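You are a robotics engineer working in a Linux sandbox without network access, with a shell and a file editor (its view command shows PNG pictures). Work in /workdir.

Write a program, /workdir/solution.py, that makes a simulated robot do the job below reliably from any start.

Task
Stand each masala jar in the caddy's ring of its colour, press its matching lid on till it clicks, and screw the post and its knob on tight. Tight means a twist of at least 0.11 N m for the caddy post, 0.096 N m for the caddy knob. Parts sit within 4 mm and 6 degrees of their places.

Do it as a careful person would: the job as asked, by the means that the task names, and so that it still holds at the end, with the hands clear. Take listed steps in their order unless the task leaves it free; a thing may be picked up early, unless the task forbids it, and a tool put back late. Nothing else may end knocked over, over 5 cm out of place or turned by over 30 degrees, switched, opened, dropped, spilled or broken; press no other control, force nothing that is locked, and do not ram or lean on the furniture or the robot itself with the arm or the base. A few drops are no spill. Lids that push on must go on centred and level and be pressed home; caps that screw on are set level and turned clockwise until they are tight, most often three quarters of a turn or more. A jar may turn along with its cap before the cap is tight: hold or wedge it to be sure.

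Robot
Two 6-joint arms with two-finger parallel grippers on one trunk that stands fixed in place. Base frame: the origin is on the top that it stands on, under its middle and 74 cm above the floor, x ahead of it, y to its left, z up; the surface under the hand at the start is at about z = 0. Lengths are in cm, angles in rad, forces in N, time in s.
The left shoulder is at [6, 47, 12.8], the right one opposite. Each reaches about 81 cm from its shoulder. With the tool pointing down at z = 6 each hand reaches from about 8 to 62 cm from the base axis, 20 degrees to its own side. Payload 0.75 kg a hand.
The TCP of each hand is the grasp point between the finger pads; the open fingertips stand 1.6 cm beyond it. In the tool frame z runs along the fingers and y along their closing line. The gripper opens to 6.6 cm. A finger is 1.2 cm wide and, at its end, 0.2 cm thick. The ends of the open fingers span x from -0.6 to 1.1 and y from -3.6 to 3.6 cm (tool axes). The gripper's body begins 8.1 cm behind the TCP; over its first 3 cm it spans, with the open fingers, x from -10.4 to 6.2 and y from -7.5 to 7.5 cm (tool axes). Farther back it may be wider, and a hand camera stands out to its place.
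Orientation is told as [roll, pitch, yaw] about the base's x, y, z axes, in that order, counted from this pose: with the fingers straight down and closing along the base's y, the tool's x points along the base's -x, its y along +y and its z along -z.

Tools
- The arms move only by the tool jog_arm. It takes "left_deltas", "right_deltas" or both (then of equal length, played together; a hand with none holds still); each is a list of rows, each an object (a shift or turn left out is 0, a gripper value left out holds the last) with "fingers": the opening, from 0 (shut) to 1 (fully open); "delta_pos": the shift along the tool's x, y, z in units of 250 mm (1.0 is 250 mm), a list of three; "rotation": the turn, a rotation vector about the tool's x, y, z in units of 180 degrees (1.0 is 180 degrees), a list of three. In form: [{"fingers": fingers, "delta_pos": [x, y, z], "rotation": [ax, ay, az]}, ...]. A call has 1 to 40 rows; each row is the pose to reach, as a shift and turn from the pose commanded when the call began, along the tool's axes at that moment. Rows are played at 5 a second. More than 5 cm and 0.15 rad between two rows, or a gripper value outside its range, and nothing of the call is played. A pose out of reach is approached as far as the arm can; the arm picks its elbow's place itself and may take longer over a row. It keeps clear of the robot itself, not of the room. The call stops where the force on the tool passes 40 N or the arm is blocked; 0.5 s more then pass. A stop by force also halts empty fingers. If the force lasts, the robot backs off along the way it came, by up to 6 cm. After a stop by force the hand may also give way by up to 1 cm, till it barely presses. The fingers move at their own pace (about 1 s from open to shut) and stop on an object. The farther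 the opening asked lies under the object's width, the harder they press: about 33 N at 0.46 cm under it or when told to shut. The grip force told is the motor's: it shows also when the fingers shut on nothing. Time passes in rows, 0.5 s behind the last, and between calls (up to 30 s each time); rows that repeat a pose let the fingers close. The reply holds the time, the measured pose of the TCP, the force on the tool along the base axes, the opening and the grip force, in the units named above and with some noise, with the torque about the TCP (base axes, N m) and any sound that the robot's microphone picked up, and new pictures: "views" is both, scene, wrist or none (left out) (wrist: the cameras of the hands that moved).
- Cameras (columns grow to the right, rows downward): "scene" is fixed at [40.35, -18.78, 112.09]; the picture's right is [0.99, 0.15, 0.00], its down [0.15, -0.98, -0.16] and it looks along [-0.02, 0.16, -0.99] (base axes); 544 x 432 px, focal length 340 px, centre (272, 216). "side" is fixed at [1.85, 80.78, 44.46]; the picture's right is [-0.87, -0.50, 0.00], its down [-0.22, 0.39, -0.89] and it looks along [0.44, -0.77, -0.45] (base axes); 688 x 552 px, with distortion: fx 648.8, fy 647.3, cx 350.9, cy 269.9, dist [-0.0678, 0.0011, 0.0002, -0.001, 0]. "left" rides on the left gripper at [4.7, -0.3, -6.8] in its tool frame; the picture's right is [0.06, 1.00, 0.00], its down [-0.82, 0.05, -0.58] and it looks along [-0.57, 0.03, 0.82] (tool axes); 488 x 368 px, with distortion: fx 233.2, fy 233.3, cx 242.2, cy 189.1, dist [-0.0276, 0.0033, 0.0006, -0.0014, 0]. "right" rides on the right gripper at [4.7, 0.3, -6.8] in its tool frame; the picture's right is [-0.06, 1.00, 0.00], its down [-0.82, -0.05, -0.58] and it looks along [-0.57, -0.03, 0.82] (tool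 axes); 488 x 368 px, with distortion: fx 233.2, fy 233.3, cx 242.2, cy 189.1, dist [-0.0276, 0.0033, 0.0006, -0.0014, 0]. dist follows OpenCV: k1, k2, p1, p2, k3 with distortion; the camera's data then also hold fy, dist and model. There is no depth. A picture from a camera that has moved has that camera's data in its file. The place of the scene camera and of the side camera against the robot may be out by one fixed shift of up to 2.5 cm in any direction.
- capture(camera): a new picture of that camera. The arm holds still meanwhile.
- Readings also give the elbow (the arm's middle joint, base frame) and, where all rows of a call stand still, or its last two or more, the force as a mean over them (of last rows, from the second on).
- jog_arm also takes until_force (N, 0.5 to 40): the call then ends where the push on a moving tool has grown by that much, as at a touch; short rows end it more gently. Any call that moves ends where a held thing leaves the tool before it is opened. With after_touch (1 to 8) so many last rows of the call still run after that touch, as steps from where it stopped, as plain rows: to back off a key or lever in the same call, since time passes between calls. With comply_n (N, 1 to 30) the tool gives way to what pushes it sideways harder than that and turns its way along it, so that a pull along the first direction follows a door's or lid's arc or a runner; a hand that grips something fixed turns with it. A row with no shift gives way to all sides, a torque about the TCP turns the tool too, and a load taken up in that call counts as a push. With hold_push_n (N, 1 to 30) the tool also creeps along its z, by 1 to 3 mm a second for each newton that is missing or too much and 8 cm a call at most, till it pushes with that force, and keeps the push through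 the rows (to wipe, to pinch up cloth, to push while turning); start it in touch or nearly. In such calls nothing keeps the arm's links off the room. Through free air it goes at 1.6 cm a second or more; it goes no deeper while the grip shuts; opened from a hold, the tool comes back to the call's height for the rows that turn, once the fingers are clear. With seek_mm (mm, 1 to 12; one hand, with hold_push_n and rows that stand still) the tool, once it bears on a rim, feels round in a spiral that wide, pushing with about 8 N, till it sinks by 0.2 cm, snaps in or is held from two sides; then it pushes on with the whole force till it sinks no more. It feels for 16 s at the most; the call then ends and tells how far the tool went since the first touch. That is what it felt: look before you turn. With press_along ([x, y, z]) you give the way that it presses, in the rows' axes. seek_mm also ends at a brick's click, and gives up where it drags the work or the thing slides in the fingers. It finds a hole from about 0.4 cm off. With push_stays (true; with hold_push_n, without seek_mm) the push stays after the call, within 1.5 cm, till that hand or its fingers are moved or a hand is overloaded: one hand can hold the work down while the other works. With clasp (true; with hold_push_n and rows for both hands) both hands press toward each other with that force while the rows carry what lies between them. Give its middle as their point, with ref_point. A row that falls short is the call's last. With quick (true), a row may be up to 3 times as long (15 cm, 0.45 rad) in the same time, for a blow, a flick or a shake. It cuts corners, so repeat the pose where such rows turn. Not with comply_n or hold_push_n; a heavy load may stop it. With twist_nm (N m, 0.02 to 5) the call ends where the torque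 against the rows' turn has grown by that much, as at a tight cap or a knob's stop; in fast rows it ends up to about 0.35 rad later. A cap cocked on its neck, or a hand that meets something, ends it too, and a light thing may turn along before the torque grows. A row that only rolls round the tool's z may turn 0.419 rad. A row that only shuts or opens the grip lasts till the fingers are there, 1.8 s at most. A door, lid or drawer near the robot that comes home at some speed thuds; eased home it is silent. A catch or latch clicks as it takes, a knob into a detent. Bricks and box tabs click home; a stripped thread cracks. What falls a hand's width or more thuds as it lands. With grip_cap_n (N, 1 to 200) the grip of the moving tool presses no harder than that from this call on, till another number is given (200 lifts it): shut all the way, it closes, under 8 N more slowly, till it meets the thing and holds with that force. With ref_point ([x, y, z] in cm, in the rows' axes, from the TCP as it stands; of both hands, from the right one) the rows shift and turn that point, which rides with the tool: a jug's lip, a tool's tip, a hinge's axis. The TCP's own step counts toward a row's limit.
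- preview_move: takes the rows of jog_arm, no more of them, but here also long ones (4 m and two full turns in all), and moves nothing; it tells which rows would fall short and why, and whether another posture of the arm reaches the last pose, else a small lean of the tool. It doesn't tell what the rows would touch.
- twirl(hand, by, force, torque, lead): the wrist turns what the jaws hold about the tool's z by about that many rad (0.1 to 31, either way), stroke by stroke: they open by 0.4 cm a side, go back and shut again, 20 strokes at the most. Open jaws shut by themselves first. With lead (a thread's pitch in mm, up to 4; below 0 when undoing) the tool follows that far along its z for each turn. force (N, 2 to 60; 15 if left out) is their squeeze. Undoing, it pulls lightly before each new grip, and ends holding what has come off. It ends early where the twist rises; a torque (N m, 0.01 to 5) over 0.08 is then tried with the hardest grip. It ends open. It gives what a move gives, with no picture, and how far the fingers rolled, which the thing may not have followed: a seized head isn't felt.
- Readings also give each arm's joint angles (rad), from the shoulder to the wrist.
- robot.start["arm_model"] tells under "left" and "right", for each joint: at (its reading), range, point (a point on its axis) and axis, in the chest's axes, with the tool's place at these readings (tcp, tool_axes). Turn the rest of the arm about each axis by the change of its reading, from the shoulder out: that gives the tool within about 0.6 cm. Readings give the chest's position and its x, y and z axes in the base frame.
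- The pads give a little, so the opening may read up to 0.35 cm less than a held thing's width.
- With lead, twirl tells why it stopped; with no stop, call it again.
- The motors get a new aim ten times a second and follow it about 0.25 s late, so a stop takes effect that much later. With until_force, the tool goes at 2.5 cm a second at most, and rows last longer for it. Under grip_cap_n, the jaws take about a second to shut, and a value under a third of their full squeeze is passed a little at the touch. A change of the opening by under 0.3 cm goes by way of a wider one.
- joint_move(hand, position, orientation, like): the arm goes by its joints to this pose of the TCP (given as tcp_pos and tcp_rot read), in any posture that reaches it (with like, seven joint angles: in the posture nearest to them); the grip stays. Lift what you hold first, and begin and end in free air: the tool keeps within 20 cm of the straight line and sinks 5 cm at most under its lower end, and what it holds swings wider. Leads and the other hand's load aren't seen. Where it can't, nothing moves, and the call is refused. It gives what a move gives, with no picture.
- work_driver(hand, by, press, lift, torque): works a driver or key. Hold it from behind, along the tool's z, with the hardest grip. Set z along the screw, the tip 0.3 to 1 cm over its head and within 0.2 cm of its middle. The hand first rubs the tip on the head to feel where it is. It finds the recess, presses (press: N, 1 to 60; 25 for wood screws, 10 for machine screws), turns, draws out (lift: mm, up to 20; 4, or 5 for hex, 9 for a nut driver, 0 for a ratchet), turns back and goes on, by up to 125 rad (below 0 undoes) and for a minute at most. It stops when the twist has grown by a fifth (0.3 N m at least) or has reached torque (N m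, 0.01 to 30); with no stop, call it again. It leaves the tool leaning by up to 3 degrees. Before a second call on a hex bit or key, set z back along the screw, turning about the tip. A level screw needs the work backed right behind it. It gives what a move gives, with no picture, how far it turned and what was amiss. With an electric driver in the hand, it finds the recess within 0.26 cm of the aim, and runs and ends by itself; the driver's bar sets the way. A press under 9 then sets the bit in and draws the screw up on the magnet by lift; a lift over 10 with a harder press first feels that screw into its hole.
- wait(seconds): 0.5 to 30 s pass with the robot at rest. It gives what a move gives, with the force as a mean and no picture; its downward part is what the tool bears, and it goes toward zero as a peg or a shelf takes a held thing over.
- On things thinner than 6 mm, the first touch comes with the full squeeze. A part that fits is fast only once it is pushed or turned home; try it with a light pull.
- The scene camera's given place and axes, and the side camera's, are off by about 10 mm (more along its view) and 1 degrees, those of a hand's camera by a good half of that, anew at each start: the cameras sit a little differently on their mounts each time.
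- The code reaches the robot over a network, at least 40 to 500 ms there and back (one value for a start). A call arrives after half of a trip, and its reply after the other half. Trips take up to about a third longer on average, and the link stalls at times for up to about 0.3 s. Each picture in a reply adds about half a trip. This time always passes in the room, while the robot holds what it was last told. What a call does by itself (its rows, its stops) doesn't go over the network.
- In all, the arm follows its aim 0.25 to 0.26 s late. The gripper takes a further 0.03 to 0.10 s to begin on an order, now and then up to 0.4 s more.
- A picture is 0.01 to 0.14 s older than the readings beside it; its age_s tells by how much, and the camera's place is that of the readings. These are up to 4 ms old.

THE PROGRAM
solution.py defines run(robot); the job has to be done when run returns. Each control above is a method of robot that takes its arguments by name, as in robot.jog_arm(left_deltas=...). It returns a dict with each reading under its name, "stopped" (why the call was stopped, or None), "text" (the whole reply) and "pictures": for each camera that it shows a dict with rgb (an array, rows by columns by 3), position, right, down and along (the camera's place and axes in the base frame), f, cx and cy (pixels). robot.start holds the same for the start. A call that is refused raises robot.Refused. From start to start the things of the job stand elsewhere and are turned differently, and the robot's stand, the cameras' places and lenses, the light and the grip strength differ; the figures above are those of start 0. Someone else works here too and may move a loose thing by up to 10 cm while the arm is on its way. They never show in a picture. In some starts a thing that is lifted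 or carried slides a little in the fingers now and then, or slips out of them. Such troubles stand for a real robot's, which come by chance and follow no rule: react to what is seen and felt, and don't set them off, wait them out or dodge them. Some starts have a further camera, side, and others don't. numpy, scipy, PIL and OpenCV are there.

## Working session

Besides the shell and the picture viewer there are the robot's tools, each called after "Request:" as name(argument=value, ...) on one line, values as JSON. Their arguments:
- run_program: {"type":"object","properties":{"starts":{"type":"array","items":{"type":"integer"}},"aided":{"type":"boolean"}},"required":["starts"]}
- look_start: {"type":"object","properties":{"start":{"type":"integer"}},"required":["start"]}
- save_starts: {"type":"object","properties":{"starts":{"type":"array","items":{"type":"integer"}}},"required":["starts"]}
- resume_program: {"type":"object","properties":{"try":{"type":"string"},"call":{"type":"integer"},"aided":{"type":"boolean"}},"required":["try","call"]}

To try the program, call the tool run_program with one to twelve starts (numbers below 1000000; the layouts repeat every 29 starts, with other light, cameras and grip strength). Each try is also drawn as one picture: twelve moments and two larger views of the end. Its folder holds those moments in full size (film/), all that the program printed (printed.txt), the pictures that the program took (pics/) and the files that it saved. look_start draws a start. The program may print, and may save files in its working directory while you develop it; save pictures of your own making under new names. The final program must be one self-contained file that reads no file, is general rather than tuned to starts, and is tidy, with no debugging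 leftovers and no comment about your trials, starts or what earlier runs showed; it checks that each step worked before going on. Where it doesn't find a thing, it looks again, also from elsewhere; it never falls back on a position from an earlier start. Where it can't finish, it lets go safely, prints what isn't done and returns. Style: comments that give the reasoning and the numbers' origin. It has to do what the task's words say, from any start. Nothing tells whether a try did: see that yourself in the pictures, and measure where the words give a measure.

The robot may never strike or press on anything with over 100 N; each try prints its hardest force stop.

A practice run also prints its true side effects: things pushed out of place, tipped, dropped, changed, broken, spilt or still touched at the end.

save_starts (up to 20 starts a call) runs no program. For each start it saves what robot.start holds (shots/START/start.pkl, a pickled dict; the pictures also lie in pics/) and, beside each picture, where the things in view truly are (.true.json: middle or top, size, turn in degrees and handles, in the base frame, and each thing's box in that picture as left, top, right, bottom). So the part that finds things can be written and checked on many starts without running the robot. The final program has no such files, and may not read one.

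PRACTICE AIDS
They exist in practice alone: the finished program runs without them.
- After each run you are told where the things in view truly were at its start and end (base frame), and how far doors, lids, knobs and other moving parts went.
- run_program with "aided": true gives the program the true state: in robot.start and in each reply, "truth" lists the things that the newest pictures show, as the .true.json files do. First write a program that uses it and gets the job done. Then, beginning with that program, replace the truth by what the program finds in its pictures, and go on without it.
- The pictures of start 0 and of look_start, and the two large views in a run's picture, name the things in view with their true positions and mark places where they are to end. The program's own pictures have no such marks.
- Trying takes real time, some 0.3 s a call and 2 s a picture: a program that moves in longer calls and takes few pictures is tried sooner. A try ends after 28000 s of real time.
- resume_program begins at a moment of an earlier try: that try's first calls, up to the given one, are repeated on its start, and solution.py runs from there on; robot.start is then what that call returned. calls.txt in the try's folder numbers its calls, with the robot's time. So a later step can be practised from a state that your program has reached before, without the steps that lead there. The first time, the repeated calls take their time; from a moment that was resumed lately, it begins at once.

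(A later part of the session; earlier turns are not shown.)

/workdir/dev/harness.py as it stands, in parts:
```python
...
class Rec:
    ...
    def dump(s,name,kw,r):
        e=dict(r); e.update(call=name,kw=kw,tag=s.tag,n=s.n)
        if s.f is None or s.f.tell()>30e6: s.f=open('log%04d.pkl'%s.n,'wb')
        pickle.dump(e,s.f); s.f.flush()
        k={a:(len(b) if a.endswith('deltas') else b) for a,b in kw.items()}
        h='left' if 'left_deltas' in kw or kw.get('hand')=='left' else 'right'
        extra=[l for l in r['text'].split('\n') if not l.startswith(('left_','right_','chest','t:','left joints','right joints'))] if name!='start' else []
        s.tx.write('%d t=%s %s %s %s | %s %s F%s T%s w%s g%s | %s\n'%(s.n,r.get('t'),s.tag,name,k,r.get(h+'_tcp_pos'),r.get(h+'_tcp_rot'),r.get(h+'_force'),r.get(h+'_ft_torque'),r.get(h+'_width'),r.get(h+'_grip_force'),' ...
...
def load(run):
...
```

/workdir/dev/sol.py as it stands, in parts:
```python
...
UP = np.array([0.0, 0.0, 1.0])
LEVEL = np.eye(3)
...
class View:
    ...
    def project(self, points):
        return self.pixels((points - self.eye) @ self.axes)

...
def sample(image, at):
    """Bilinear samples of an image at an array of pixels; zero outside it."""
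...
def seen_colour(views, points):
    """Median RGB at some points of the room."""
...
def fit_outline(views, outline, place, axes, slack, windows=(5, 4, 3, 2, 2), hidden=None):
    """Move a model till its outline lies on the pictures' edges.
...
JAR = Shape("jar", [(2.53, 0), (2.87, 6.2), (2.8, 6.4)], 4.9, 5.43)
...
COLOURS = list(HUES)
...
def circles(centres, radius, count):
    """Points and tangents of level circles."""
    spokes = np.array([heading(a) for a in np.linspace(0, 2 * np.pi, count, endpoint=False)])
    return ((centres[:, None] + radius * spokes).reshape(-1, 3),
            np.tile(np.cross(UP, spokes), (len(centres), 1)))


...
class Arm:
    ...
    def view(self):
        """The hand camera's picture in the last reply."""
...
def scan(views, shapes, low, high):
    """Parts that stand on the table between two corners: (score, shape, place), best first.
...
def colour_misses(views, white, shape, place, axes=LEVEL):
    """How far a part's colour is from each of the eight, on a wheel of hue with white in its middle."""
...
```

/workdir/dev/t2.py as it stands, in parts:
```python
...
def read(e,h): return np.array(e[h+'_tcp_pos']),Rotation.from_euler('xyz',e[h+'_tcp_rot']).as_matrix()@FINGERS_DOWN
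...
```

```bash
cd /workdir && cat dev/driver.py dev/harness.py dev/watch.py dev/e.sh dev/ed.py dev/build.sh; ls runs | tail -20
```

```text
import sys; sys.path.insert(0,'/workdir/dev')
from watch import *
def run(robot):
    rec=Rec(robot); install(rec); sol.run(rec)
import sys,os,pickle,time,copy
sys.path.insert(0,'/workdir/dev')
import numpy as np, sol
np.set_printoptions(precision=2,suppress=True,linewidth=200)
class Rec:
    """robot proxy: counts and logs the calls"""
    def __init__(s,robot,n=0):
        s._r=robot; s.start=robot.start; s.Refused=robot.Refused; s.n=n; s.tag=''; s.f=None; s.tx=open('replies.txt','w'); s.dump('start',{},robot.start); s.truth=robot.start.get('truth')
    def dump(s,name,kw,r):
        e=dict(r); e.update(call=name,kw=kw,tag=s.tag,n=s.n)
        if s.f is None or s.f.tell()>30e6: s.f=open('log%04d.pkl'%s.n,'wb')
        pickle.dump(e,s.f); s.f.flush()
        k={a:(len(b) if a.endswith('deltas') else b) for a,b in kw.items()}
        h='left' if 'left_deltas' in kw or kw.get('hand')=='left' else 'right'
        extra=[l for l in r['text'].split('\n') if not l.startswith(('left_','right_','chest','t:','left joints','right joints'))] if name!='start' else []
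        s.tx.write('%d t=%s %s %s %s | %s %s F%s T%s w%s g%s | %s\n'%(s.n,r.get('t'),s.tag,name,k,r.get(h+'_tcp_pos'),r.get(h+'_tcp_rot'),r.get(h+'_force'),r.get(h+'_ft_torque'),r.get(h+'_width'),r.get(h+'_grip_force'),' / '.join(extra))); s.tx.flush()
    def __getattr__(s,name):
        if name.startswith('__'): raise AttributeError(name)
        f=getattr(s._r,name)
        def call(**kw):
            s.n+=1; r=f(**kw); s.dump(name,kw,r); s.truth=r.get('truth') or s.truth; return r
        return call
    def __reduce__(s): return (str,('robot',))
def checkpoint(rec,state,name=''):
    pickle.dump(state,open('state_%d.pkl'%rec.n,'wb')); print('checkpoint',rec.n,name,flush=True)
def restore(robot,run,n):
    return Rec(robot,n),pickle.load(open('/workdir/runs/%s/state_%d.pkl'%(run,n),'rb'))
def load(run):
    import glob; out=[]
    for name in sorted(glob.glob('/workdir/runs/%s/log*.pkl'%run)):
        f=open(name,'rb')
        while True:
            try: out.append(pickle.load(f))
            except Exception: break
    return out
"""Development wrappers: log calls, fits and steps, draw overlays, write checkpoints."""
from harness import *
import sol, traceback
from sol import *
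from dv import draw
STATE={}
def log(*a): print(*a,file=STATE['f'],flush=True)
def truth_of(part,p):
    T=[t for t in STATE['rec'].truth or [] if t['name'].endswith(part.shape.name)]
    if not T: return ''
    t=min(T,key=lambda t:apart(np.array(t['centre']),p)); return 'true %s tilt %s'%(t['centre'],t['tilt'])
def install(rec):
    STATE['rec']=rec; STATE['f']=open('detail.txt','w')
    if STATE.get('done'): return
    STATE['done']=True
    fo=sol.fit_outline
    def fit(views,outline,place,axes,slack,*a,**k):
        f=fo(views,outline,place,axes,slack,*a,**k); who=sys._getframe(1).f_code.co_name
        if who not in('match_rings','match_fingers','fit','<genexpr>'):
            n=STATE['rec'].n; log('  [%d] fit %s: d %s turn %s sup %.2f n %d sd %s'%(n,who,f.place-place,np.degrees(turn_vector(f.axes@np.array(axes).T)),f.support,f.count,(10*f.spread[:3])))
            v=views[0]; P=f.place+outline(f.axes.T@(v.eye-f.place))[0]@f.axes.T
            key=(n,id(v.rgb)); im=STATE['im'] if STATE.get('key')==key else None
            im=draw(v,P,2,(0,255,255) if who!='fit_caddy' else (255,255,0),im); STATE['key'],STATE['im']=key,im
            os.makedirs('ov',exist_ok=True); cv2.imwrite('ov/%03d.jpg'%n,im)
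        return f
    sol.fit_outline=fit
    st=sol.Arm.steer
    def steer(self,point,goal,axes,**k):
        r=st(self,point,goal,axes,**k); m=self.at(point)-goal
        if m[2]<-50: m[2]+=99
        u=heading(bearing(goal-self.shoulder)); h=[l for l in self.reply['text'].split('\n') if 'heard' in l]
        log('  [%d] steer r %.2f t %.2f z %.2f ang %.3f F %s'%(STATE['rec'].n,m@u,m@np.cross(UP,u),m[2],np.linalg.norm(turn_vector(axes@self.pose[1].T)),self.reply[self.side+'_force']),*h)
        return r
    sol.Arm.steer=steer
    def wrapm(name):
        f=getattr(sol.Job,name)
        def g(self,*a,**k):
            rec=STATE['rec']; rec.tag=name
            log('[%d t=%s] %s'%(rec.n,max(x.reply['t'] for x in self.arms),name),*[getattr(x,'name',getattr(x,'side','')) for x in a])
            if name=='trip': pickle.dump(self,open('state_%d.pkl'%rec.n,'wb'))
            try: r=f(self,*a,**k)
            except Trouble as e:
                log('  TROUBLE in',name,e); raise
            if name=='plan': log('  plan',r[0].side,'lean %.2f yaws %.2f %.2f'%r[1:4],'from',a[0].place,'wait',r[4])
            if name=='pick' and r: log('  width',a[0].opening,'grip',a[0].reply[a[0].side+'_grip_force'])
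            if name=='find_thread': log('  on stud z %.2f'%(a[0].at(a[0].foot)[2]-a[1][2]))
            if name=='check_seat': log('  seat off',a[1].seat-self.seat_of(a[1]),'tilt %.1f'%np.degrees(tilt(a[1].axes)),truth_of(a[1],a[1].place))
            return r
        setattr(sol.Job,name,g)
    bo=sol.Job.bring_over
    def bring(self,arm,*a,**k):
        r=bo(self,arm,*a,**k); T=STATE['rec'].truth or []; sh=arm.load.shape
        c=[t for t in T if 'caddy' in t['name']]
        if sh is LID and c:
            g=np.array(c[0]['centre'])+(r[0]-arm.caddy[0]); lid=min([t for t in T if t['name'].endswith('lid')] or c,key=lambda t:apart(np.array(t['centre']),g)); jar=min([t for t in T if t['name'].endswith('jar')] or c,key=lambda t:apart(np.array(t['centre']),g))
            e=[x for x in STATE['seen'] if x[0]==arm.side][-1]
            log('  true lid-jar',np.array(lid['centre'])-jar['centre'],'thought',e[1]-r[0],'tilt',lid['tilt'])
        return r
    sol.Job.bring_over=bring
    ml=sol.Job.measure_load; STATE['seen']=[]
    def mload(self,arm,*a,**k):
        f0,a0=arm.foot,arm.load_axes
        r=ml(self,arm,*a,**k); STATE['seen'].append((arm.side,r[1])); n=STATE['rec'].n; v=a[0]
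        log('  [%d] load: d %s turn %s'%(n,arm.foot-f0,np.degrees(turn_vector(arm.load_axes@a0.T))),'foot',arm.foot,'at',r[1])
        im=draw(v,r[1]+r[0].outline(r[2].T@(v.eye-r[1]))[0]@r[2].T,2,(255,0,255)); STATE['key'],STATE['im']=(n,id(v.rgb)),im
        os.makedirs('ov',exist_ok=True); cv2.imwrite('ov/%03d.jpg'%n,im)
        return r
    sol.Job.measure_load=mload
    rg=sol.Job.regrip
    def regrip(self,arm,goal):
        p=arm.load; log('  stroke end: tw %.3f z %.2f'%(arm.twist,arm.at(arm.foot)[2]-goal[2]),arm.reply['stopped']); r=rg(self,arm,goal); log('  regrip z %.2f width %.2f foot %s'%(p.place[2]-goal[2],arm.opening,arm.foot),[(t['centre'],t['yaw']) for t in STATE['rec'].truth or [] if 'caddy' in t['name']]); return r
    sol.Job.regrip=regrip
    rl=sol.Arm.roll
    def roll(self,point,axes,angle,*a,**k):
        r=rl(self,point,axes,angle,*a,**k)
        if self.load: log('  [%d] roll %.2f of %.2f tw %.3f'%(STATE['rec'].n,r,angle,self.twist))
        return r
    sol.Arm.roll=roll
    for n in ('trip','plan','pick','put_down','bring_over','stand_jar','press_lid','find_thread','screw','check_seat','search','recover','find_caddy'):
        if hasattr(sol.Job,n): wrapm(n)
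sol.Shape.__reduce__=lambda s:(shape_named,(s.name,))
def shape_named(n): return getattr(sol,n.upper())
def resume(robot,run,n):
    rec,job=restore(robot,run,n); job.robot=rec
    for a in job.arms: a.robot=rec; a.clicked=False; a.picture=getattr(a,"picture",None)
    for a in job.arms: a.lean=getattr(a,'lean',None)
    job.bench.wall=getattr(job.bench,"wall",74.)
    for p in job.bench.parts: p.fast=getattr(p,'fast',False); p.troubles=getattr(p,"troubles",0); p.blanks=getattr(p,"blanks",[])
    install(rec); return rec,job
#!/bin/bash
cd /workdir; PYTHONPATH=dev:$PYTHONPATH python3 -c "from ed import *; import sys; exec(sys.stdin.read())" && bash dev/build.sh
def sub(f,a,b):
    s=open(f).read(); assert s.count(a)==1,(f,a[:60],s.count(a)); open(f,'w').write(s.replace(a,b))
def between(f,a,b,new):
    s=open(f).read(); assert s.count(a)==1,(f,a[:60],s.count(a)); i=s.index(a); j=s.index(b,i); open(f,'w').write(s[:i]+new+s[j:])
import glob
A,B,C,D,E,F,G=sorted(glob.glob('/workdir/src/[a-z]_*.py'))[:7]
#!/bin/bash
cat /workdir/src/[a-z]_*.py > /workdir/dev/sol.py
030_start101
030_start102
031_start103
031_start104
031_start105
031_start106
032_start0
033_start107
033_start108
034_start108
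035_start108
036_start103
036_start108
036_start109
036_start110
037_start103
038_start111
038_start112
038_start113
038_start121
```

```bash
cd /workdir && bash dev/build.sh && cp dev/driver.py solution.py && python3 -c "import sys; sys.path.insert(0,'dev'); import sol"
```

```text
(no output)
```

Request:
run_program(starts=[114,115,116,117])

```text
start 114: the program ran to its end; ended at 1041 s after 524 calls; force stops 0; side effects: none; picture: runs/039_start114/film.png
truly, at the start (base frame, cm): spice caddy middle [39.6, 3.5, 1.5], turned -90.0 degrees; masala jar middle [37.1, -17.5, 3.6], turned -90.0 degrees; masala jar middle [47.7, 52.8, 3.2], turned -126.0 degrees; masala jar middle [36.9, 35.1, 3.6], turned -9.0 degrees; masala jar middle [47.1, -28.3, 3.6], turned 163.0 degrees; masala jar middle [38.0, 43.6, 3.6], turned -56.0 degrees; masala jar middle [33.2, -38.6, 3.6], turned 70.0 degrees; masala jar middle [47.2, 36.8, 3.6], turned -124.0 degrees; masala jar middle [46.9, -17.5, 3.6], turned -170.0 degrees; masala jar lid middle [27.3, 34.0, 1.9], turned -90.0 degrees; masala jar lid middle [27.3, -27.0, 1.9], turned -90.0 degrees; masala jar lid middle [12.6, -29.6, 1.5], turned -110.0 degrees; masala jar lid middle [33.0, 54.9, 1.5], turned 21.0 degrees; masala jar lid middle [37.1, -27.0, 1.9], turned -90.0 degrees; masala jar lid middle [27.3, 43.5, 1.9], turned -90.0 degrees; masala jar lid middle [24.9, -18.5, 1.9], turned 9.0 degrees
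truly, at the end (base frame, cm): spice caddy middle [39.3, 3.8, 1.5], turned -90.0 degrees; masala jar middle [48.4, 3.7, 4.4], turned -85.0 degrees; masala jar middle [45.6, -2.7, 4.4], turned 146.0 degrees; masala jar middle [39.4, -5.2, 4.4], turned -27.0 degrees; masala jar middle [32.9, -2.7, 4.4], turned 146.0 degrees; masala jar middle [30.2, 3.8, 4.4], turned -111.0 degrees; masala jar middle [32.9, 10.3, 4.4], turned 118.0 degrees; masala jar middle [39.4, 12.8, 4.4], turned -156.0 degrees; masala jar middle [45.8, 10.1, 4.4], turned -95.0 degrees; masala jar lid middle [48.4, 3.7, 8.6], turned -95.0 degrees; masala jar lid middle [45.6, -2.7, 8.6], turned -85.0 degrees; masala jar lid middle [39.4, -5.2, 8.6], turned 143.0 degrees; masala jar lid middle [32.9, -2.7, 8.6], turned -60.0 degrees; masala jar lid middle [30.2, 3.8, 8.6], turned -59.0 degrees; masala jar lid middle [32.9, 10.3, 8.6], turned -133.0 degrees; masala jar lid middle [39.4, 12.8, 8.6], turned 62.0 degrees
Trying again: the caddy did not show where it was.
Done: jars, lids, post and knob are in place.

start 115: the program ran to its end; ended at 1021 s after 495 calls; force stops 0; side effects: none; picture: runs/039_start115/film.png
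truly, at the start (base frame, cm): spice caddy middle [37.4, 4.0, 1.5], turned -90.0 degrees; masala jar middle [14.4, -8.6, 3.2], turned -138.0 degrees; masala jar middle [46.9, 24.5, 3.6], turned -50.0 degrees; masala jar middle [10.6, 28.8, 3.2], turned -85.0 degrees; masala jar middle [42.0, -50.9, 3.2], turned -79.0 degrees; masala jar middle [61.3, 37.7, 3.2], turned 31.0 degrees; masala jar middle [58.4, -29.6, 3.2], turned -142.0 degrees; masala jar middle [27.7, 34.6, 3.6], turned 178.0 degrees; masala jar middle [46.9, -17.5, 3.6], turned -170.0 degrees; masala jar lid middle [48.0, 34.8, 1.9], turned -177.0 degrees; masala jar lid middle [27.3, -27.0, 1.9], turned -90.0 degrees; masala jar lid middle [38.2, -38.2, 1.9], turned 107.0 degrees; masala jar lid middle [29.7, 43.5, 1.9], turned 159.0 degrees; masala jar lid middle [9.7, -27.0, 1.5], turned -130.0 degrees; masala jar lid middle [36.8, 34.1, 1.9], turned 106.0 degrees; masala jar lid middle [29.9, -18.5, 1.9], turned 14.0 degrees
truly, at the end (base frame, cm): spice caddy middle [37.4, 4.3, 1.5], turned -90.0 degrees; masala jar middle [46.6, 4.2, 4.4], turned -105.0 degrees; masala jar middle [43.9, -2.2, 4.4], turned -103.0 degrees; masala jar middle [37.5, -4.9, 4.4], turned 153.0 degrees; masala jar middle [31.1, -2.1, 4.4], turned -129.0 degrees; masala jar middle [28.3, 4.2, 4.4], turned 8.0 degrees; masala jar middle [30.9, 10.7, 4.4], turned -96.0 degrees; masala jar middle [37.3, 13.3, 4.4], turned 162.0 degrees; masala jar middle [43.8, 10.7, 4.4], turned -93.0 degrees; masala jar lid middle [46.6, 4.2, 8.6], turned 153.0 degrees; masala jar lid middle [43.9, -2.2, 8.6], turned -83.0 degrees; masala jar lid middle [37.5, -4.9, 8.6], turned 146.0 degrees; masala jar lid middle [31.1,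 -2.1, 8.6], turned 108.0 degrees; masala jar lid middle [28.3, 4.2, 8.6], turned 116.0 degrees; masala jar lid middle [30.9, 10.7, 8.6], turned 73.0 degrees; masala jar lid middle [37.3, 13.3, 8.6], turned 74.0 degrees
Done: jars, lids, post and knob are in place.

start 116: the program ran to its end; ended at 1697 s after 708 calls; force stops 0; side effects: none; picture: runs/039_start116/film.png
truly, at the start (base frame, cm): spice caddy middle [38.1, 3.8, 1.5], turned -89.0 degrees; masala jar middle [37.1, -17.5, 3.6], turned -90.0 degrees; masala jar middle [46.9, 33.1, 3.6], turned -50.0 degrees; masala jar middle [17.2, 32.2, 3.2], turned -63.0 degrees; masala jar middle [63.5, -38.9, 3.2], turned 54.0 degrees; masala jar middle [65.6, 31.8, 3.2], turned -177.0 degrees; masala jar middle [48.5, -49.0, 3.2], turned 138.0 degrees; masala jar middle [28.9, 37.7, 3.6], turned -28.0 degrees; masala jar middle [44.9, -25.5, 3.6], turned 73.0 degrees; masala jar lid middle [17.0, 21.0, 1.5], turned 1.0 degrees; masala jar lid middle [32.1, -36.3, 1.9], turned 77.0 degrees; masala jar lid middle [19.7, -45.5, 1.5], turned 85.0 degrees; masala jar lid middle [49.0, 45.1, 1.9], turned 18.0 degrees; masala jar lid middle [17.6, -27.6, 1.5], turned -98.0 degrees; masala jar lid middle [40.4, 45.7, 1.9], turned 92.0 degrees; masala jar lid middle [36.1, -25.6, 1.9], turned -10.0 degrees
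truly, at the end (base frame, cm): spice caddy middle [37.4, 4.5, 1.5], turned -87.0 degrees; masala jar middle [46.5, 4.8, 4.4], turned -81.0 degrees; masala jar middle [44.2, -1.6, 4.4], turned -111.0 degrees; masala jar middle [12.4, 30.6, 3.2], turned -63.0 degrees; masala jar middle [31.2, -2.2, 4.4], turned 49.0 degrees; masala jar middle [28.3, 4.0, 4.4], turned 124.0 degrees; masala jar middle [30.7, 10.7, 4.4], turned -154.0 degrees; masala jar middle [37.1, 13.5, 4.4], turned -52.0 degrees; masala jar middle [43.5, 11.3, 4.4], turned 158.0 degrees; masala jar lid middle [46.5, 4.8, 8.6], turned 24.0 degrees; masala jar lid middle [44.2, -1.6, 8.6], turned 112.0 degrees; masala jar lid middle [19.7, -45.5, 1.5], turned 85.0 degrees; masala jar lid middle [31.2, -2.2, 8.6], turned -41.0 degrees; masala jar lid middle [28.3, 4.0, 8.6], turned 10.0 degrees; masala jar lid middle [30.7, 10.7, 8.6], turned 56.0 degrees; masala jar lid middle [37.1, 13.5, 8.6], turned 66.0 degrees
Trying again: the purple jar is not to be seen on the table.
Trying again: the purple jar is not to be seen on the table.
Trying again: the purple jar is not to be seen on the table.
Trying again: the purple jar is not to be seen on the table.
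Trying again: the purple jar is not to be seen on the table.
Trying again: the purple jar is not to be seen on the table.
Not done: purple jar, purple lid.

start 117: the program ran to its end; ended at 1152 s after 574 calls; force stops 0; side effects: none; picture: runs/039_start117/film.png
truly, at the start (base frame, cm): spice caddy middle [33.2, -2.3, 1.5], turned -90.0 degrees; masala jar middle [30.8, -23.8, 3.6], turned -78.0 degrees; masala jar middle [42.9, 19.6, 3.6], turned -104.0 degrees; masala jar middle [38.1, 49.3, 3.2], turned 30.0 degrees; masala jar middle [53.4, -31.1, 3.2], turned 50.0 degrees; masala jar middle [41.5, 32.1, 3.6], turned 176.0 degrees; masala jar middle [33.5, -37.1, 3.6], turned 85.0 degrees; masala jar middle [24.4, 22.1, 3.6], turned -51.0 degrees; masala jar middle [41.9, -22.5, 3.6], turned -170.0 degrees; masala jar lid middle [13.1, 32.4, 1.5], turned -167.0 degrees; masala jar lid middle [22.3, -32.0, 1.9], turned -90.0 degrees; masala jar lid middle [8.1, -32.9, 1.5], turned 124.0 degrees; masala jar lid middle [31.5, 36.0, 1.9], turned 24.0 degrees; masala jar lid middle [42.4, -31.5, 1.9], turned 62.0 degrees; masala jar lid middle [22.4, 47.5, 1.5], turned 7.0 degrees; masala jar lid middle [22.3, -22.5, 1.9], turned -90.0 degrees
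truly, at the end (base frame, cm): spice caddy middle [32.5, -1.6, 1.5], turned -93.0 degrees; masala jar middle [41.6, -2.2, 4.4], turned -74.0 degrees; masala jar middle [38.6, -8.3, 4.4], turned 173.0 degrees; masala jar middle [32.1, -10.6, 4.4], turned -88.0 degrees; masala jar middle [25.7, -7.6, 4.4], turned 86.0 degrees; masala jar middle [23.5, -1.1, 4.4], turned 124.0 degrees; masala jar middle [26.3, 5.2, 4.4], turned 121.0 degrees; masala jar middle [33.1, 7.4, 4.4], turned -55.0 degrees; masala jar middle [39.2, 4.5, 4.4], turned -119.0 degrees; masala jar lid middle [41.6, -2.2, 8.6], turned 60.0 degrees; masala jar lid middle [38.6, -8.3, 8.6], turned -88.0 degrees; masala jar lid middle [32.1, -10.6, 8.6], turned 95.0 degrees; masala jar lid middle [25.7, -7.6, 8.6], turned -55.0 degrees; masala jar lid middle [23.5, -1.1, 8.6], turned 102.0 degrees; masala jar lid middle [26.3, 5.2, 8.6], turned -32.0 degrees; masala jar lid middle [33.1, 7.4, 8.6], turned -85.0 degrees
Trying again: the blue jar rests on its ring's rim.
Trying again: the orange lid did not click.
Done: jars, lids, post and knob are in place.
```

```bash
cd /workdir && grep -n "TROUBLE\|search\|trip purple" runs/039_start116/detail.txt | head -40; grep -n -A25 "trip purple jar" runs/039_start116/detail.txt | head -80
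```

```text
62:[67 t=141.6] trip purple jar
70:[70 t=148.4] trip purple jar
76:[71 t=151.2] trip purple jar
84:[73 t=157.2] search purple jar
86:[81 t=179.3] trip purple jar
93:[83 t=188.5] search purple jar
95:[91 t=210.6] trip purple jar
102:[93 t=219.9] search purple jar
103:  TROUBLE in search the purple jar is not to be seen on the table
104:  TROUBLE in pick the purple jar is not to be seen on the table
105:  TROUBLE in trip the purple jar is not to be seen on the table
107:[131 t=336.2] trip purple jar
108:[131 t=336.2] search purple jar
109:  TROUBLE in search the purple jar is not to be seen on the table
110:  TROUBLE in trip the purple jar is not to be seen on the table
112:[167 t=453.6] trip purple jar
113:[167 t=453.6] search purple jar
114:  TROUBLE in search the purple jar is not to be seen on the table
115:  TROUBLE in trip the purple jar is not to be seen on the table
117:[203 t=572.9] trip purple jar
118:[203 t=572.9] search purple jar
119:  TROUBLE in search the purple jar is not to be seen on the table
120:  TROUBLE in trip the purple jar is not to be seen on the table
122:[239 t=692.4] trip purple jar
123:[239 t=692.4] search purple jar
124:  TROUBLE in search the purple jar is not to be seen on the table
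125:  TROUBLE in trip the purple jar is not to be seen on the table
127:[275 t=812.0] trip purple jar
128:[275 t=812.0] search purple jar
129:  TROUBLE in search the purple jar is not to be seen on the table
130:  TROUBLE in trip the purple jar is not to be seen on the table
62:[67 t=141.6] trip purple jar
63-[67 t=141.6] plan purple jar
64-  plan left lean -0.30 yaws -0.94 -3.47 from [16.528 32.585  0.2  ] wait None
65-[67 t=141.6] pick left purple jar 
66-  [68] fit spot: d [-0.063  0.015 -0.043] turn [-0. -0.  0.] sup 1.00 n 66 sd [0.06  0.059 0.237]
67-  [70] steer r 0.06 t -0.02 z 0.06 ang 0.016 F [1.4, 1.1, 2.1]
68-  [70] fit pick: d [-0.059  0.303 -0.074] turn [-0. -0.  0.] sup 0.07 n 5 sd [0.238 0.266 0.52 ]
69-[70 t=148.4] recover
70:[70 t=148.4] trip purple jar
71-[70 t=148.4] plan purple jar
72-  plan left lean -0.30 yaws -0.95 -3.47 from [16.471 32.356  0.157] wait None
73-[70 t=148.4] pick left purple jar 
74-  [71] fit spot: d [-0.132 -0.033 -0.072] turn [-0.  0.  0.] sup 1.00 n 106 sd [0.066 0.052 0.198]
75-[71 t=151.2] recover
76:[71 t=151.2] trip purple jar
77-[71 t=151.2] plan purple jar
78-  plan left lean -0.30 yaws -1.23 -3.47 from [11.773 30.733  0.128] wait None
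79-[71 t=151.2] pick left purple jar 
80-  [72] fit spot: d [-0.071 -0.02  -0.038] turn [-0. -0.  0.] sup 1.00 n 66 sd [0.06  0.062 0.242]
81-  [72] fit spot: d [-0.164 -0.128  0.052] turn [-0.  0. -0.] sup 0.31 n 17 sd [0.559 0.633 1.19 ]
82-  [73] fit spot: d [0.156 0.129 0.324] turn [-0.  0. -0.] sup 1.00 n 66 sd [0.109 0.113 0.75 ]
83-  [73] fit spot: d [ 0.044  0.349 -0.254] turn [ 0. -0.  0.] sup 0.35 n 27 sd [0.994 0.534 2.245]
84-[73 t=157.2] search purple jar
85-[81 t=179.3] recover
86:[81 t=179.3] trip purple jar
87-[81 t=179.3] plan purple jar
88-  plan left lean -0.30 yaws -1.23 -3.47 from [11.766 30.717  0.2  ] wait None
89-[81 t=179.3] pick left purple jar 
90-  [82] fit spot: d [-0.101 -0.031 -0.067] turn [ 0. -0.  0.] sup 1.00 n 66 sd [0.059 0.061 0.241]
91-  [82] fit spot: d [-0.318 -0.467  0.254] turn [ 0. -0. -0.] sup 0.26 n 15 sd [0.647 0.753 1.35 ]
92-  [83] fit spot: d [0.146 0.143 0.298] turn [-0.  0. -0.] sup 1.00 n 66 sd [0.108 0.114 0.75 ]
93-[83 t=188.5] search purple jar
94-[91 t=210.6] recover
95:[91 t=210.6] trip purple jar
96-[91 t=210.6] plan purple jar
97-  plan left lean -0.30 yaws -1.23 -3.47 from [11.778 30.769  0.2  ] wait None
98-[91 t=210.6] pick left purple jar 
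99-  [92] fit spot: d [ 0.122 -0.092 -0.074] turn [0. 0. 0.] sup 1.00 n 66 sd [0.06  0.059 0.24 ]
100-  [92] fit spot: d [-0.304 -0.075  0.054] turn [-0.  0. -0.] sup 0.25 n 14 sd [0.785 0.866 1.61 ]
101-  [93] fit spot: d [0.069 0.036 0.329] turn [-0.  0. -0.] sup 1.00 n 66 sd [0.109 0.112 0.756]
102-[93 t=219.9] search purple jar
103-  TROUBLE in search the purple jar is not to be seen on the table
104-  TROUBLE in pick the purple jar is not to be seen on the table
105-  TROUBLE in trip the purple jar is not to be seen on the table
106-[128 t=331.9] recover
107:[131 t=336.2] trip purple jar
108-[131 t=336.2] search purple jar
109-  TROUBLE in search the purple jar is not to be seen on the table
110-  TROUBLE in trip the purple jar is not to be seen on the table
111-[167 t=453.6] recover
112:[167 t=453.6] trip purple jar
113-[167 t=453.6] search purple jar
114-  TROUBLE in search the purple jar is not to be seen on the table
115-  TROUBLE in trip the purple jar is not to be seen on the table
116-[203 t=572.9] recover
117:[203 t=572.9] trip purple jar
118-[203 t=572.9] search purple jar
119-  TROUBLE in search the purple jar is not to be seen on the table
120-  TROUBLE in trip the purple jar is not to be seen on the table
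121-[239 t=692.4] recover
122:[239 t=692.4] trip purple jar
123-[239 t=692.4] search purple jar
124-  TROUBLE in search the purple jar is not to be seen on the table
125-  TROUBLE in trip the purple jar is not to be seen on the table
126-[275 t=812.0] recover
127:[275 t=812.0] trip purple jar
128-[275 t=812.0] search purple jar
129-  TROUBLE in search the purple jar is not to be seen on the table
130-  TROUBLE in trip the purple jar is not to be seen on the table
131-[311 t=931.5] recover
132-[311 t=931.5] trip red jar
133-[311 t=931.5] plan red jar
134-  plan right lean 0.00 yaws 0.52 1.38 from [ 44.549 -25.173   0.2  ] wait [15.     0.068  0.   ]
135-[311 t=931.5] pick right red jar 
136-  [312] fit spot: d [-0.16  -0.071  0.064] turn [-0. -0.  0.] sup 0.94 n 101 sd [0.071 0.057 0.241]
137-  [314] steer r 0.10 t -0.03 z -0.12 ang 0.012 F [0.3, 1.1, 2.3]
138-  [314] fit pick: d [-0.012  0.031 -0.063] turn [0. 0. 0.] sup 0.92 n 100 sd [0.05  0.042 0.106]
139-  [315] steer r 0.05 t -0.04 z 0.02 ang 0.012 F [0.5, 0.8, 2.0]
140-  [316] steer r 0.02 t -0.04 z 0.05 ang 0.012 F [0.3, 1.3, 2.7]
141-  width 5.45 grip 32.5
```

View /workdir/runs/039_start116/film.png

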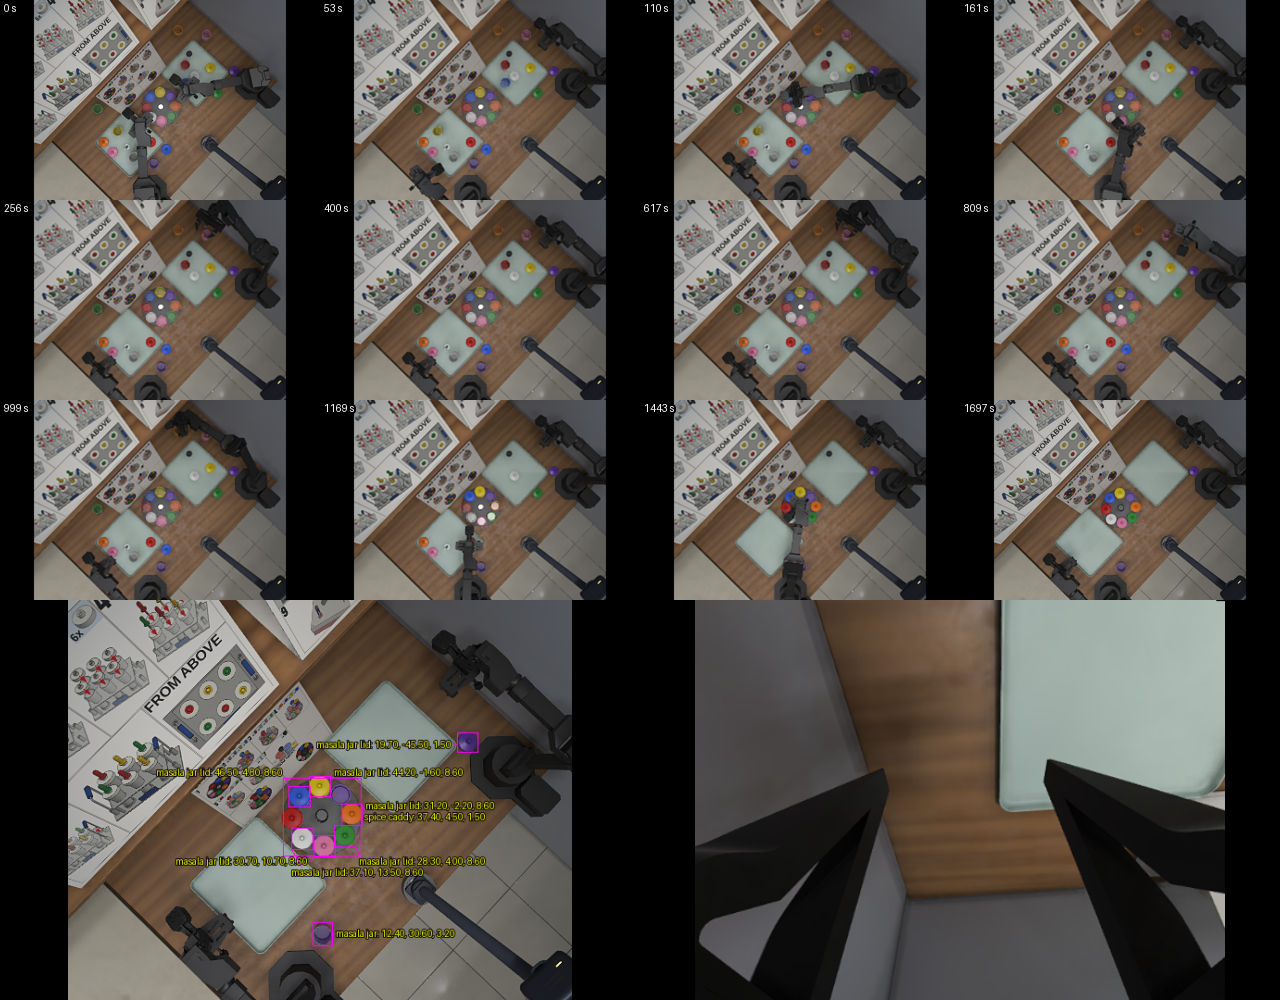

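```bash
cd /workdir && cat dev/replay.py; cat > dev/t34.py <<'EOF'
from harness import *
from sol import *
import watch
run='039_start116'
L={e['n']:e for e in load(run)}
job=pickle.load(open('/workdir/runs/%s/state_71.pkl'%run,'rb'))
arm=job.arms[0]; print('white',arm.white)
ims=[]
for n,p in [(68,[16.47,32.6,.15]),(71,[11.77,30.73,.13]),(72,[11.77,30.73,.13]),(73,[11.77,30.73,.13]),(82,[11.77,30.73,.13])]:
    arm.reply=L[n]; v=arm.view(); p=np.array(p)
    inside = np.vstack([circles(z * UP[None], 0.7 * np.interp(z, JAR.z, JAR.r), 12)[0] for z in np.linspace(0.1, 0.9, 7) * JAR.height])
    rgb=seen_colour([v],p+inside); r=rgb/arm.white
    print(n,rgb,cv2.cvtColor(np.float32(r / r.max())[None, None], cv2.COLOR_RGB2HSV)[0, 0],dict(zip(COLOURS,colour_misses([v],arm.white,JAR,p).round(2))))
    ims.append(v.rgb[...,::-1])
cv2.imwrite('/tmp/m.png',np.vstack([np.hstack(ims[:2]),np.hstack(ims[2:4])]))
EOF
rm -f /tmp/m.png; cd dev && python3 t34.py
```

```text
"""Replay logged replies through the current code, trip by trip."""
from harness import *
import glob,re,sol
from sol import *
import watch
class Stop(Exception): pass
class Fake:
    class Refused(Exception): pass
    def __init__(s,L,n): s.L={e['n']:e for e in L}; s.n=n; s.start=s.L[n]; s.truth=None
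    def jog_arm(s,**kw):
        s.n+=1; e=s.L[s.n]
        if ('views' in kw)!=('views' in e['kw']): raise Stop('diverged')
        s.truth=e.get('truth') or s.truth; return e
def trips(run,pat):
    L=load(run)
    for l in open('/workdir/runs/%s/detail.txt'%run):
        m=re.match(r'\[(\d+) t=.*\] trip (.*)',l)
        if m and re.search(pat,m[2]):
            n=int(m[1]); job=pickle.load(open('/workdir/runs/%s/state_%d.pkl'%(run,n),'rb')); f=Fake(L,n); job.robot=f
            for a in job.arms: a.robot=f
            yield n,job,f,next(p for p in job.bench.parts if p.name==m[2].strip())
white [112.  112.  109.5]
68 [77.5 73.5 87. ] [255.498   0.174   1.   ] {'blue': np.float64(0.71), 'red': np.float64(1.15), 'white': np.float64(0.37), 'pink': np.float64(0.82), 'green': np.float64(1.29), 'orange': np.float64(1.27), 'purple': np.float64(0.65), 'yellow': np.float64(1.35)}
71 [ 99.   90.5 121. ] [255.333   0.269   1.   ] {'blue': np.float64(0.59), 'red': np.float64(1.27), 'white': np.float64(0.57), 'pink': np.float64(0.9), 'green': np.float64(1.46), 'orange': np.float64(1.44), 'purple': np.float64(0.47), 'yellow': np.float64(1.54)}
72 [82.  79.5 88.5] [253.611   0.122   1.   ] {'blue': np.float64(0.79), 'red': np.float64(1.1), 'white': np.float64(0.26), 'pink': np.float64(0.81), 'green': np.float64(1.19), 'orange': np.float64(1.19), 'purple': np.float64(0.76), 'yellow': np.float64(1.24)}
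73 [128.  125.5 142. ] [247.598   0.136   1.   ] {'blue': np.float64(0.74), 'red': np.float64(1.14), 'white': np.float64(0.29), 'pink': np.float64(0.84), 'green': np.float64(1.2), 'orange': np.float64(1.23), 'purple': np.float64(0.74), 'yellow': np.float64(1.28)}
82 [82.  81.5 91.5] [242.482   0.129   1.   ] {'blue': np.float64(0.74), 'red': np.float64(1.15), 'white': np.float64(0.27), 'pink': np.float64(0.86), 'green': np.float64(1.17), 'orange': np.float64(1.23), 'purple': np.float64(0.77), 'yellow': np.float64(1.27)}
```

View /tmp/m.png

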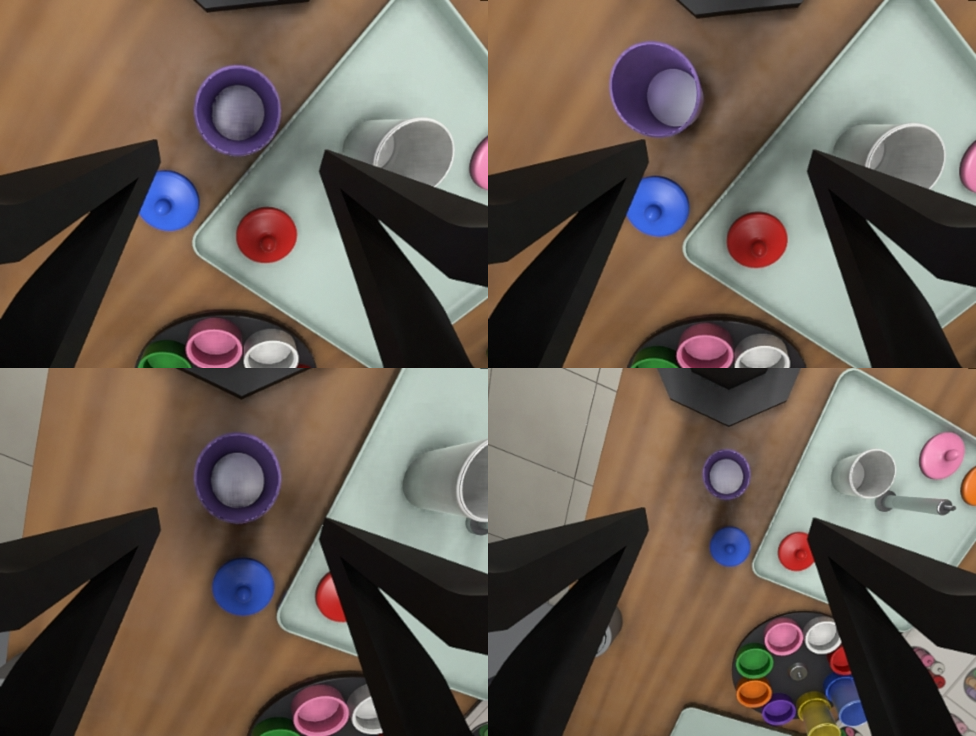

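```bash
cd /workdir && du -sh runs | cat; df -h . | tail -1; for r in runs/03[01368]_* runs/039_*; do python3 - $r <<'EOF'
import sys,re,os
r=sys.argv[1]
if not os.path.exists(r+'/detail.txt'): sys.exit()
out=[];cur='';k=0
for l in open(r+'/detail.txt'):
    m=re.match(r'\[(\d+) t=.*\] trip (.*)',l)
    if m: cur=m[2].strip();k=0
    m=re.match(r'\s+\[(\d+)\] load: d \[(.*?)\] turn \[(.*?)\]',l)
    if m:
        d=list(map(float,m[2].split()));k+=1
        if abs(d[2])>0.35 or abs(d[0])>0.45: out.append('%s#%d@%s(%.1f,%.1f,%.0f°)'%(cur,k,m[1],d[0],d[2],float(m[3].split()[1])))
    if 'TROUBLE in trip' in l and ('finger' in l or 'left' in l): out.append('!!'+cur+l[17:60].strip())
print(r[5:],'; '.join(out))
EOF
done
```

```text
3.2G	runs
/dev/vda        252G  5.2G   76G   7% /
030_start101 red jar#2@170(-0.5,-0.4,-5°); orange jar#1@328(-0.3,-0.4,-3°); pink jar#1@496(-0.0,-0.6,3°); pink jar#2@498(0.0,0.7,-2°)
030_start102 !!knobthe fingers shut to 0.0 cm, which is not t
031_start103 red jar#3@93(-0.4,-0.5,-8°)
031_start104 purple jar#1@144(0.1,-1.2,1°); !!knobthe fingers shut to 3.39 cm, which is not
031_start105 orange jar#1@177(-0.0,-0.5,-0°); post#1@399(-0.6,3.5,-4°)
031_start106 
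036_start103 purple jar#1@109(-0.1,-0.5,1°); purple jar#2@111(-0.0,0.6,-2°)
036_start108 
036_start109 
036_start110 
038_start111 yellow jar#1@161(0.4,-0.4,-0°); purple jar#1@255(0.3,-0.4,0°)
038_start112 white jar#1@148(0.5,-0.5,-0°)
038_start113 red lid#2@195(0.1,0.7,-1°); purple lid#1@312(-0.0,0.5,-1°); !!purple lidthe right arm stopped: stopped in row 1 (r
038_start121 purple jar#1@159(0.3,-0.4,-0°)
039_start114 white jar#1@160(0.3,-0.4,-0°); pink jar#1@177(0.0,-0.4,2°); pink jar#2@179(0.0,0.4,-1°)
039_start115 
039_start116 
039_start117 blue jar#3@61(-1.0,0.1,-11°)
```

```bash
cd /workdir && cat > dev/t35.py <<'EOF'
# collect (view, shape, place, colour) for close looks
from harness import *
from sol import *
import watch,glob,re
out=[]
for d in sorted(glob.glob('/workdir/runs/03[1689]_*')):
    run=os.path.basename(d)
    if not os.path.exists(d+'/detail.txt'): continue
    L={e['n']:e for e in load(run)}
    lines=open(d+'/detail.txt').read().split('\n'); cnt=0
    trips=[(int(m[1]),m[2].strip()) for m in (re.match(r'\[(\d+) t=.*\] trip (.*)',l) for l in lines) if m]
    first=True
    for n,name in trips:
        try: job=pickle.load(open(d+'/state_%d.pkl'%n,'rb'))
        except Exception as e: continue
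        if first:
            first=False
            for arm in job.arms:
                vs=[]
                for k in range(1,n+1):
                    e=L.get(k)
                    if e and arm.side in e.get('pictures',{}) and k>n-20 and e['call']=='jog_arm': arm.reply=e; vs.append(arm.view())
                vs=vs[-8:]
                for p in job.bench.parts:
                    if p.colour and p.place is not None and p.place[1]*arm.shoulder[1]>0:
                        out.append(dict(run=run,n=n,kind='over',shape=p.shape.name,colour=p.colour,white=arm.white,views=vs,place=p.place))
        part=next(p for p in job.bench.parts if p.name==name)
        if not part.colour or part.place is None or part.place[2]>0.9: continue
        for k in range(n+1,n+6):
            e=L.get(k)
            if e and e.get('pictures') and e['tag']=='pick':
                arm=next(a for a in job.arms if a.side in e['pictures']); arm.reply=e; v=arm.view()
                f=max((fit_outline([v],part.shape.outline,pl,LEVEL,[.5,.5,.3,0,0,0],(6,5,4,3,2,2)) for s,_,pl in scan([v],[part.shape],part.place-2,part.place+2)[:2]),key=lambda f:f.support,default=None)
                if f and f.support>0.5: out.append(dict(run=run,n=k,kind='close',shape=part.shape.name,colour=part.colour,white=arm.white,views=[v],place=f.place))
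                break
    # reduce to samples
    for o in out:
        if 'views' in o:
            sh=getattr(sol,o['shape'].upper()); S={}
            for fr in (0.5,0.7,0.8,0.88):
                pts=o['place']+np.vstack([circles(z*UP[None],fr*np.interp(z,sh.z,sh.r),12)[0] for z in np.linspace(0.1,0.9,7)*sh.height])
                px=[]
                for v in o['views']:
                    at=v.project(pts); px.append(sample(v.rgb,at)[sample(v.clear,at)>0.5])
                S[fr]=np.vstack(px)
            o['S']=S; del o['views']
    print(run,len(out),flush=True)
pickle.dump(out,open('/workdir/tmp/colours.pkl','wb'))
EOF
cd dev && time python3 t35.py
```

```text
Traceback (most recent call last):
  File "/workdir/dev/t35.py", line 45, in <module>
    S[fr]=np.vstack(px)
          ~~~~~~~~~^^^^
ValueError: need at least one array to concatenate

real	0m0.455s
user	0m0.468s
sys	0m0.032s
```

```bash
cd /workdir/dev && sed -i 's/k>n-20 and/k>n-30 and/; s/                vs=vs\[-8:\]/                vs=vs[-8:]\n                if not vs: continue/' t35.py && time python3 t35.py; sed -n '/trip purple lid/,$p' ../runs/038_start113/detail.txt | head -50
```

```text
031_start103 0
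031_start104 0
031_start105 0
031_start106 0
036_start103 34
036_start108 69
036_start109 105
036_start110 139
038_start111 179
038_start112 216
038_start113 252
038_start121 287
039_start114 322
039_start115 357
039_start116 393
039_start117 429
[305 t=644.8] trip purple lid
[305 t=644.8] plan purple lid
  plan right lean 0.00 yaws -0.41 0.75 from [ 23.583 -58.676   0.2  ] wait None
[305 t=644.8] pick right purple lid 
  [306] fit spot: d [-0.09  -0.055  0.036] turn [0. 0. 0.] sup 0.89 n 88 sd [0.066 0.058 0.217]
  [308] steer r -0.05 t 0.09 z 0.01 ang 0.006 F [-0.8, -1.0, 3.4]
  [308] fit pick: d [-0.042 -0.015 -0.009] turn [0. 0. 0.] sup 0.93 n 80 sd [0.044 0.041 0.116]
  [309] steer r 0.01 t 0.09 z 0.10 ang 0.004 F [-0.4, -0.6, 2.0]
  [310] steer r 0.06 t 0.05 z -0.07 ang 0.004 F [0.1, 0.4, 2.6]
  width 1.35 grip 32.7
[311 t=658.8] bring_over right 
  [312] load: d [-0.036  0.007  0.537] turn [-0.304 -0.77  -0.   ] foot [0.269 0.007 3.59 ] at [ 45.361 -21.46   11.502]
  [312] fit fit_caddy: d [0.195 0.178 0.234] turn [ 0.     0.    -0.194] sup 0.63 n 164 sd [0.07  0.088 0.135]
  [312] fit bring_over: d [-0.003 -0.021  0.014] turn [ 0. -0. -0.] sup 0.89 n 67 sd [0.067 0.139 0.165]
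  TROUBLE in bring_over the right arm stopped: stopped in row 1 (right hand): the held thing left the tool; the commanded pose is now the measured one
  TROUBLE in trip the right arm stopped: stopped in row 1 (right hand): the held thing left the tool; the commanded pose is now the measured one
[314 t=667.4] recover
[317 t=671.4] trip purple lid
[317 t=671.4] search purple lid
  TROUBLE in search the purple lid is not to be seen on the table
  TROUBLE in trip the purple lid is not to be seen on the table
[352 t=801.1] recover
[352 t=801.1] trip purple lid
[352 t=801.1] search purple lid
  TROUBLE in search the purple lid is not to be seen on the table
  TROUBLE in trip the purple lid is not to be seen on the table
[388 t=939.3] recover
[388 t=939.3] trip purple lid
[388 t=939.3] search purple lid
  TROUBLE in search the purple lid is not to be seen on the table
  TROUBLE in trip the purple lid is not to be seen on the table
[424 t=1077.2] recover
[424 t=1077.2] trip purple lid
[424 t=1077.2] search purple lid
  TROUBLE in search the purple lid is not to be seen on the table
  TROUBLE in trip the purple lid is not to be seen on the table
[460 t=1214.8] recover
[460 t=1214.8] trip purple lid
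[460 t=1214.8] search purple lid
  TROUBLE in search the purple lid is not to be seen on the table
  TROUBLE in trip the purple lid is not to be seen on the table
[496 t=1351.8] recover
[496 t=1351.8] trip purple lid
[496 t=1351.8] search purple lid
  TROUBLE in search the purple lid is not to be seen on the table
  TROUBLE in trip the purple lid is not to be seen on the table
[532 t=1489.1] recover
[532 t=1489.1] trip purple lid
[532 t=1489.1] search purple lid
  TROUBLE in search the purple lid is not to be seen on the table
real	0m8.828s
user	0m7.484s
sys	0m1.262s
```

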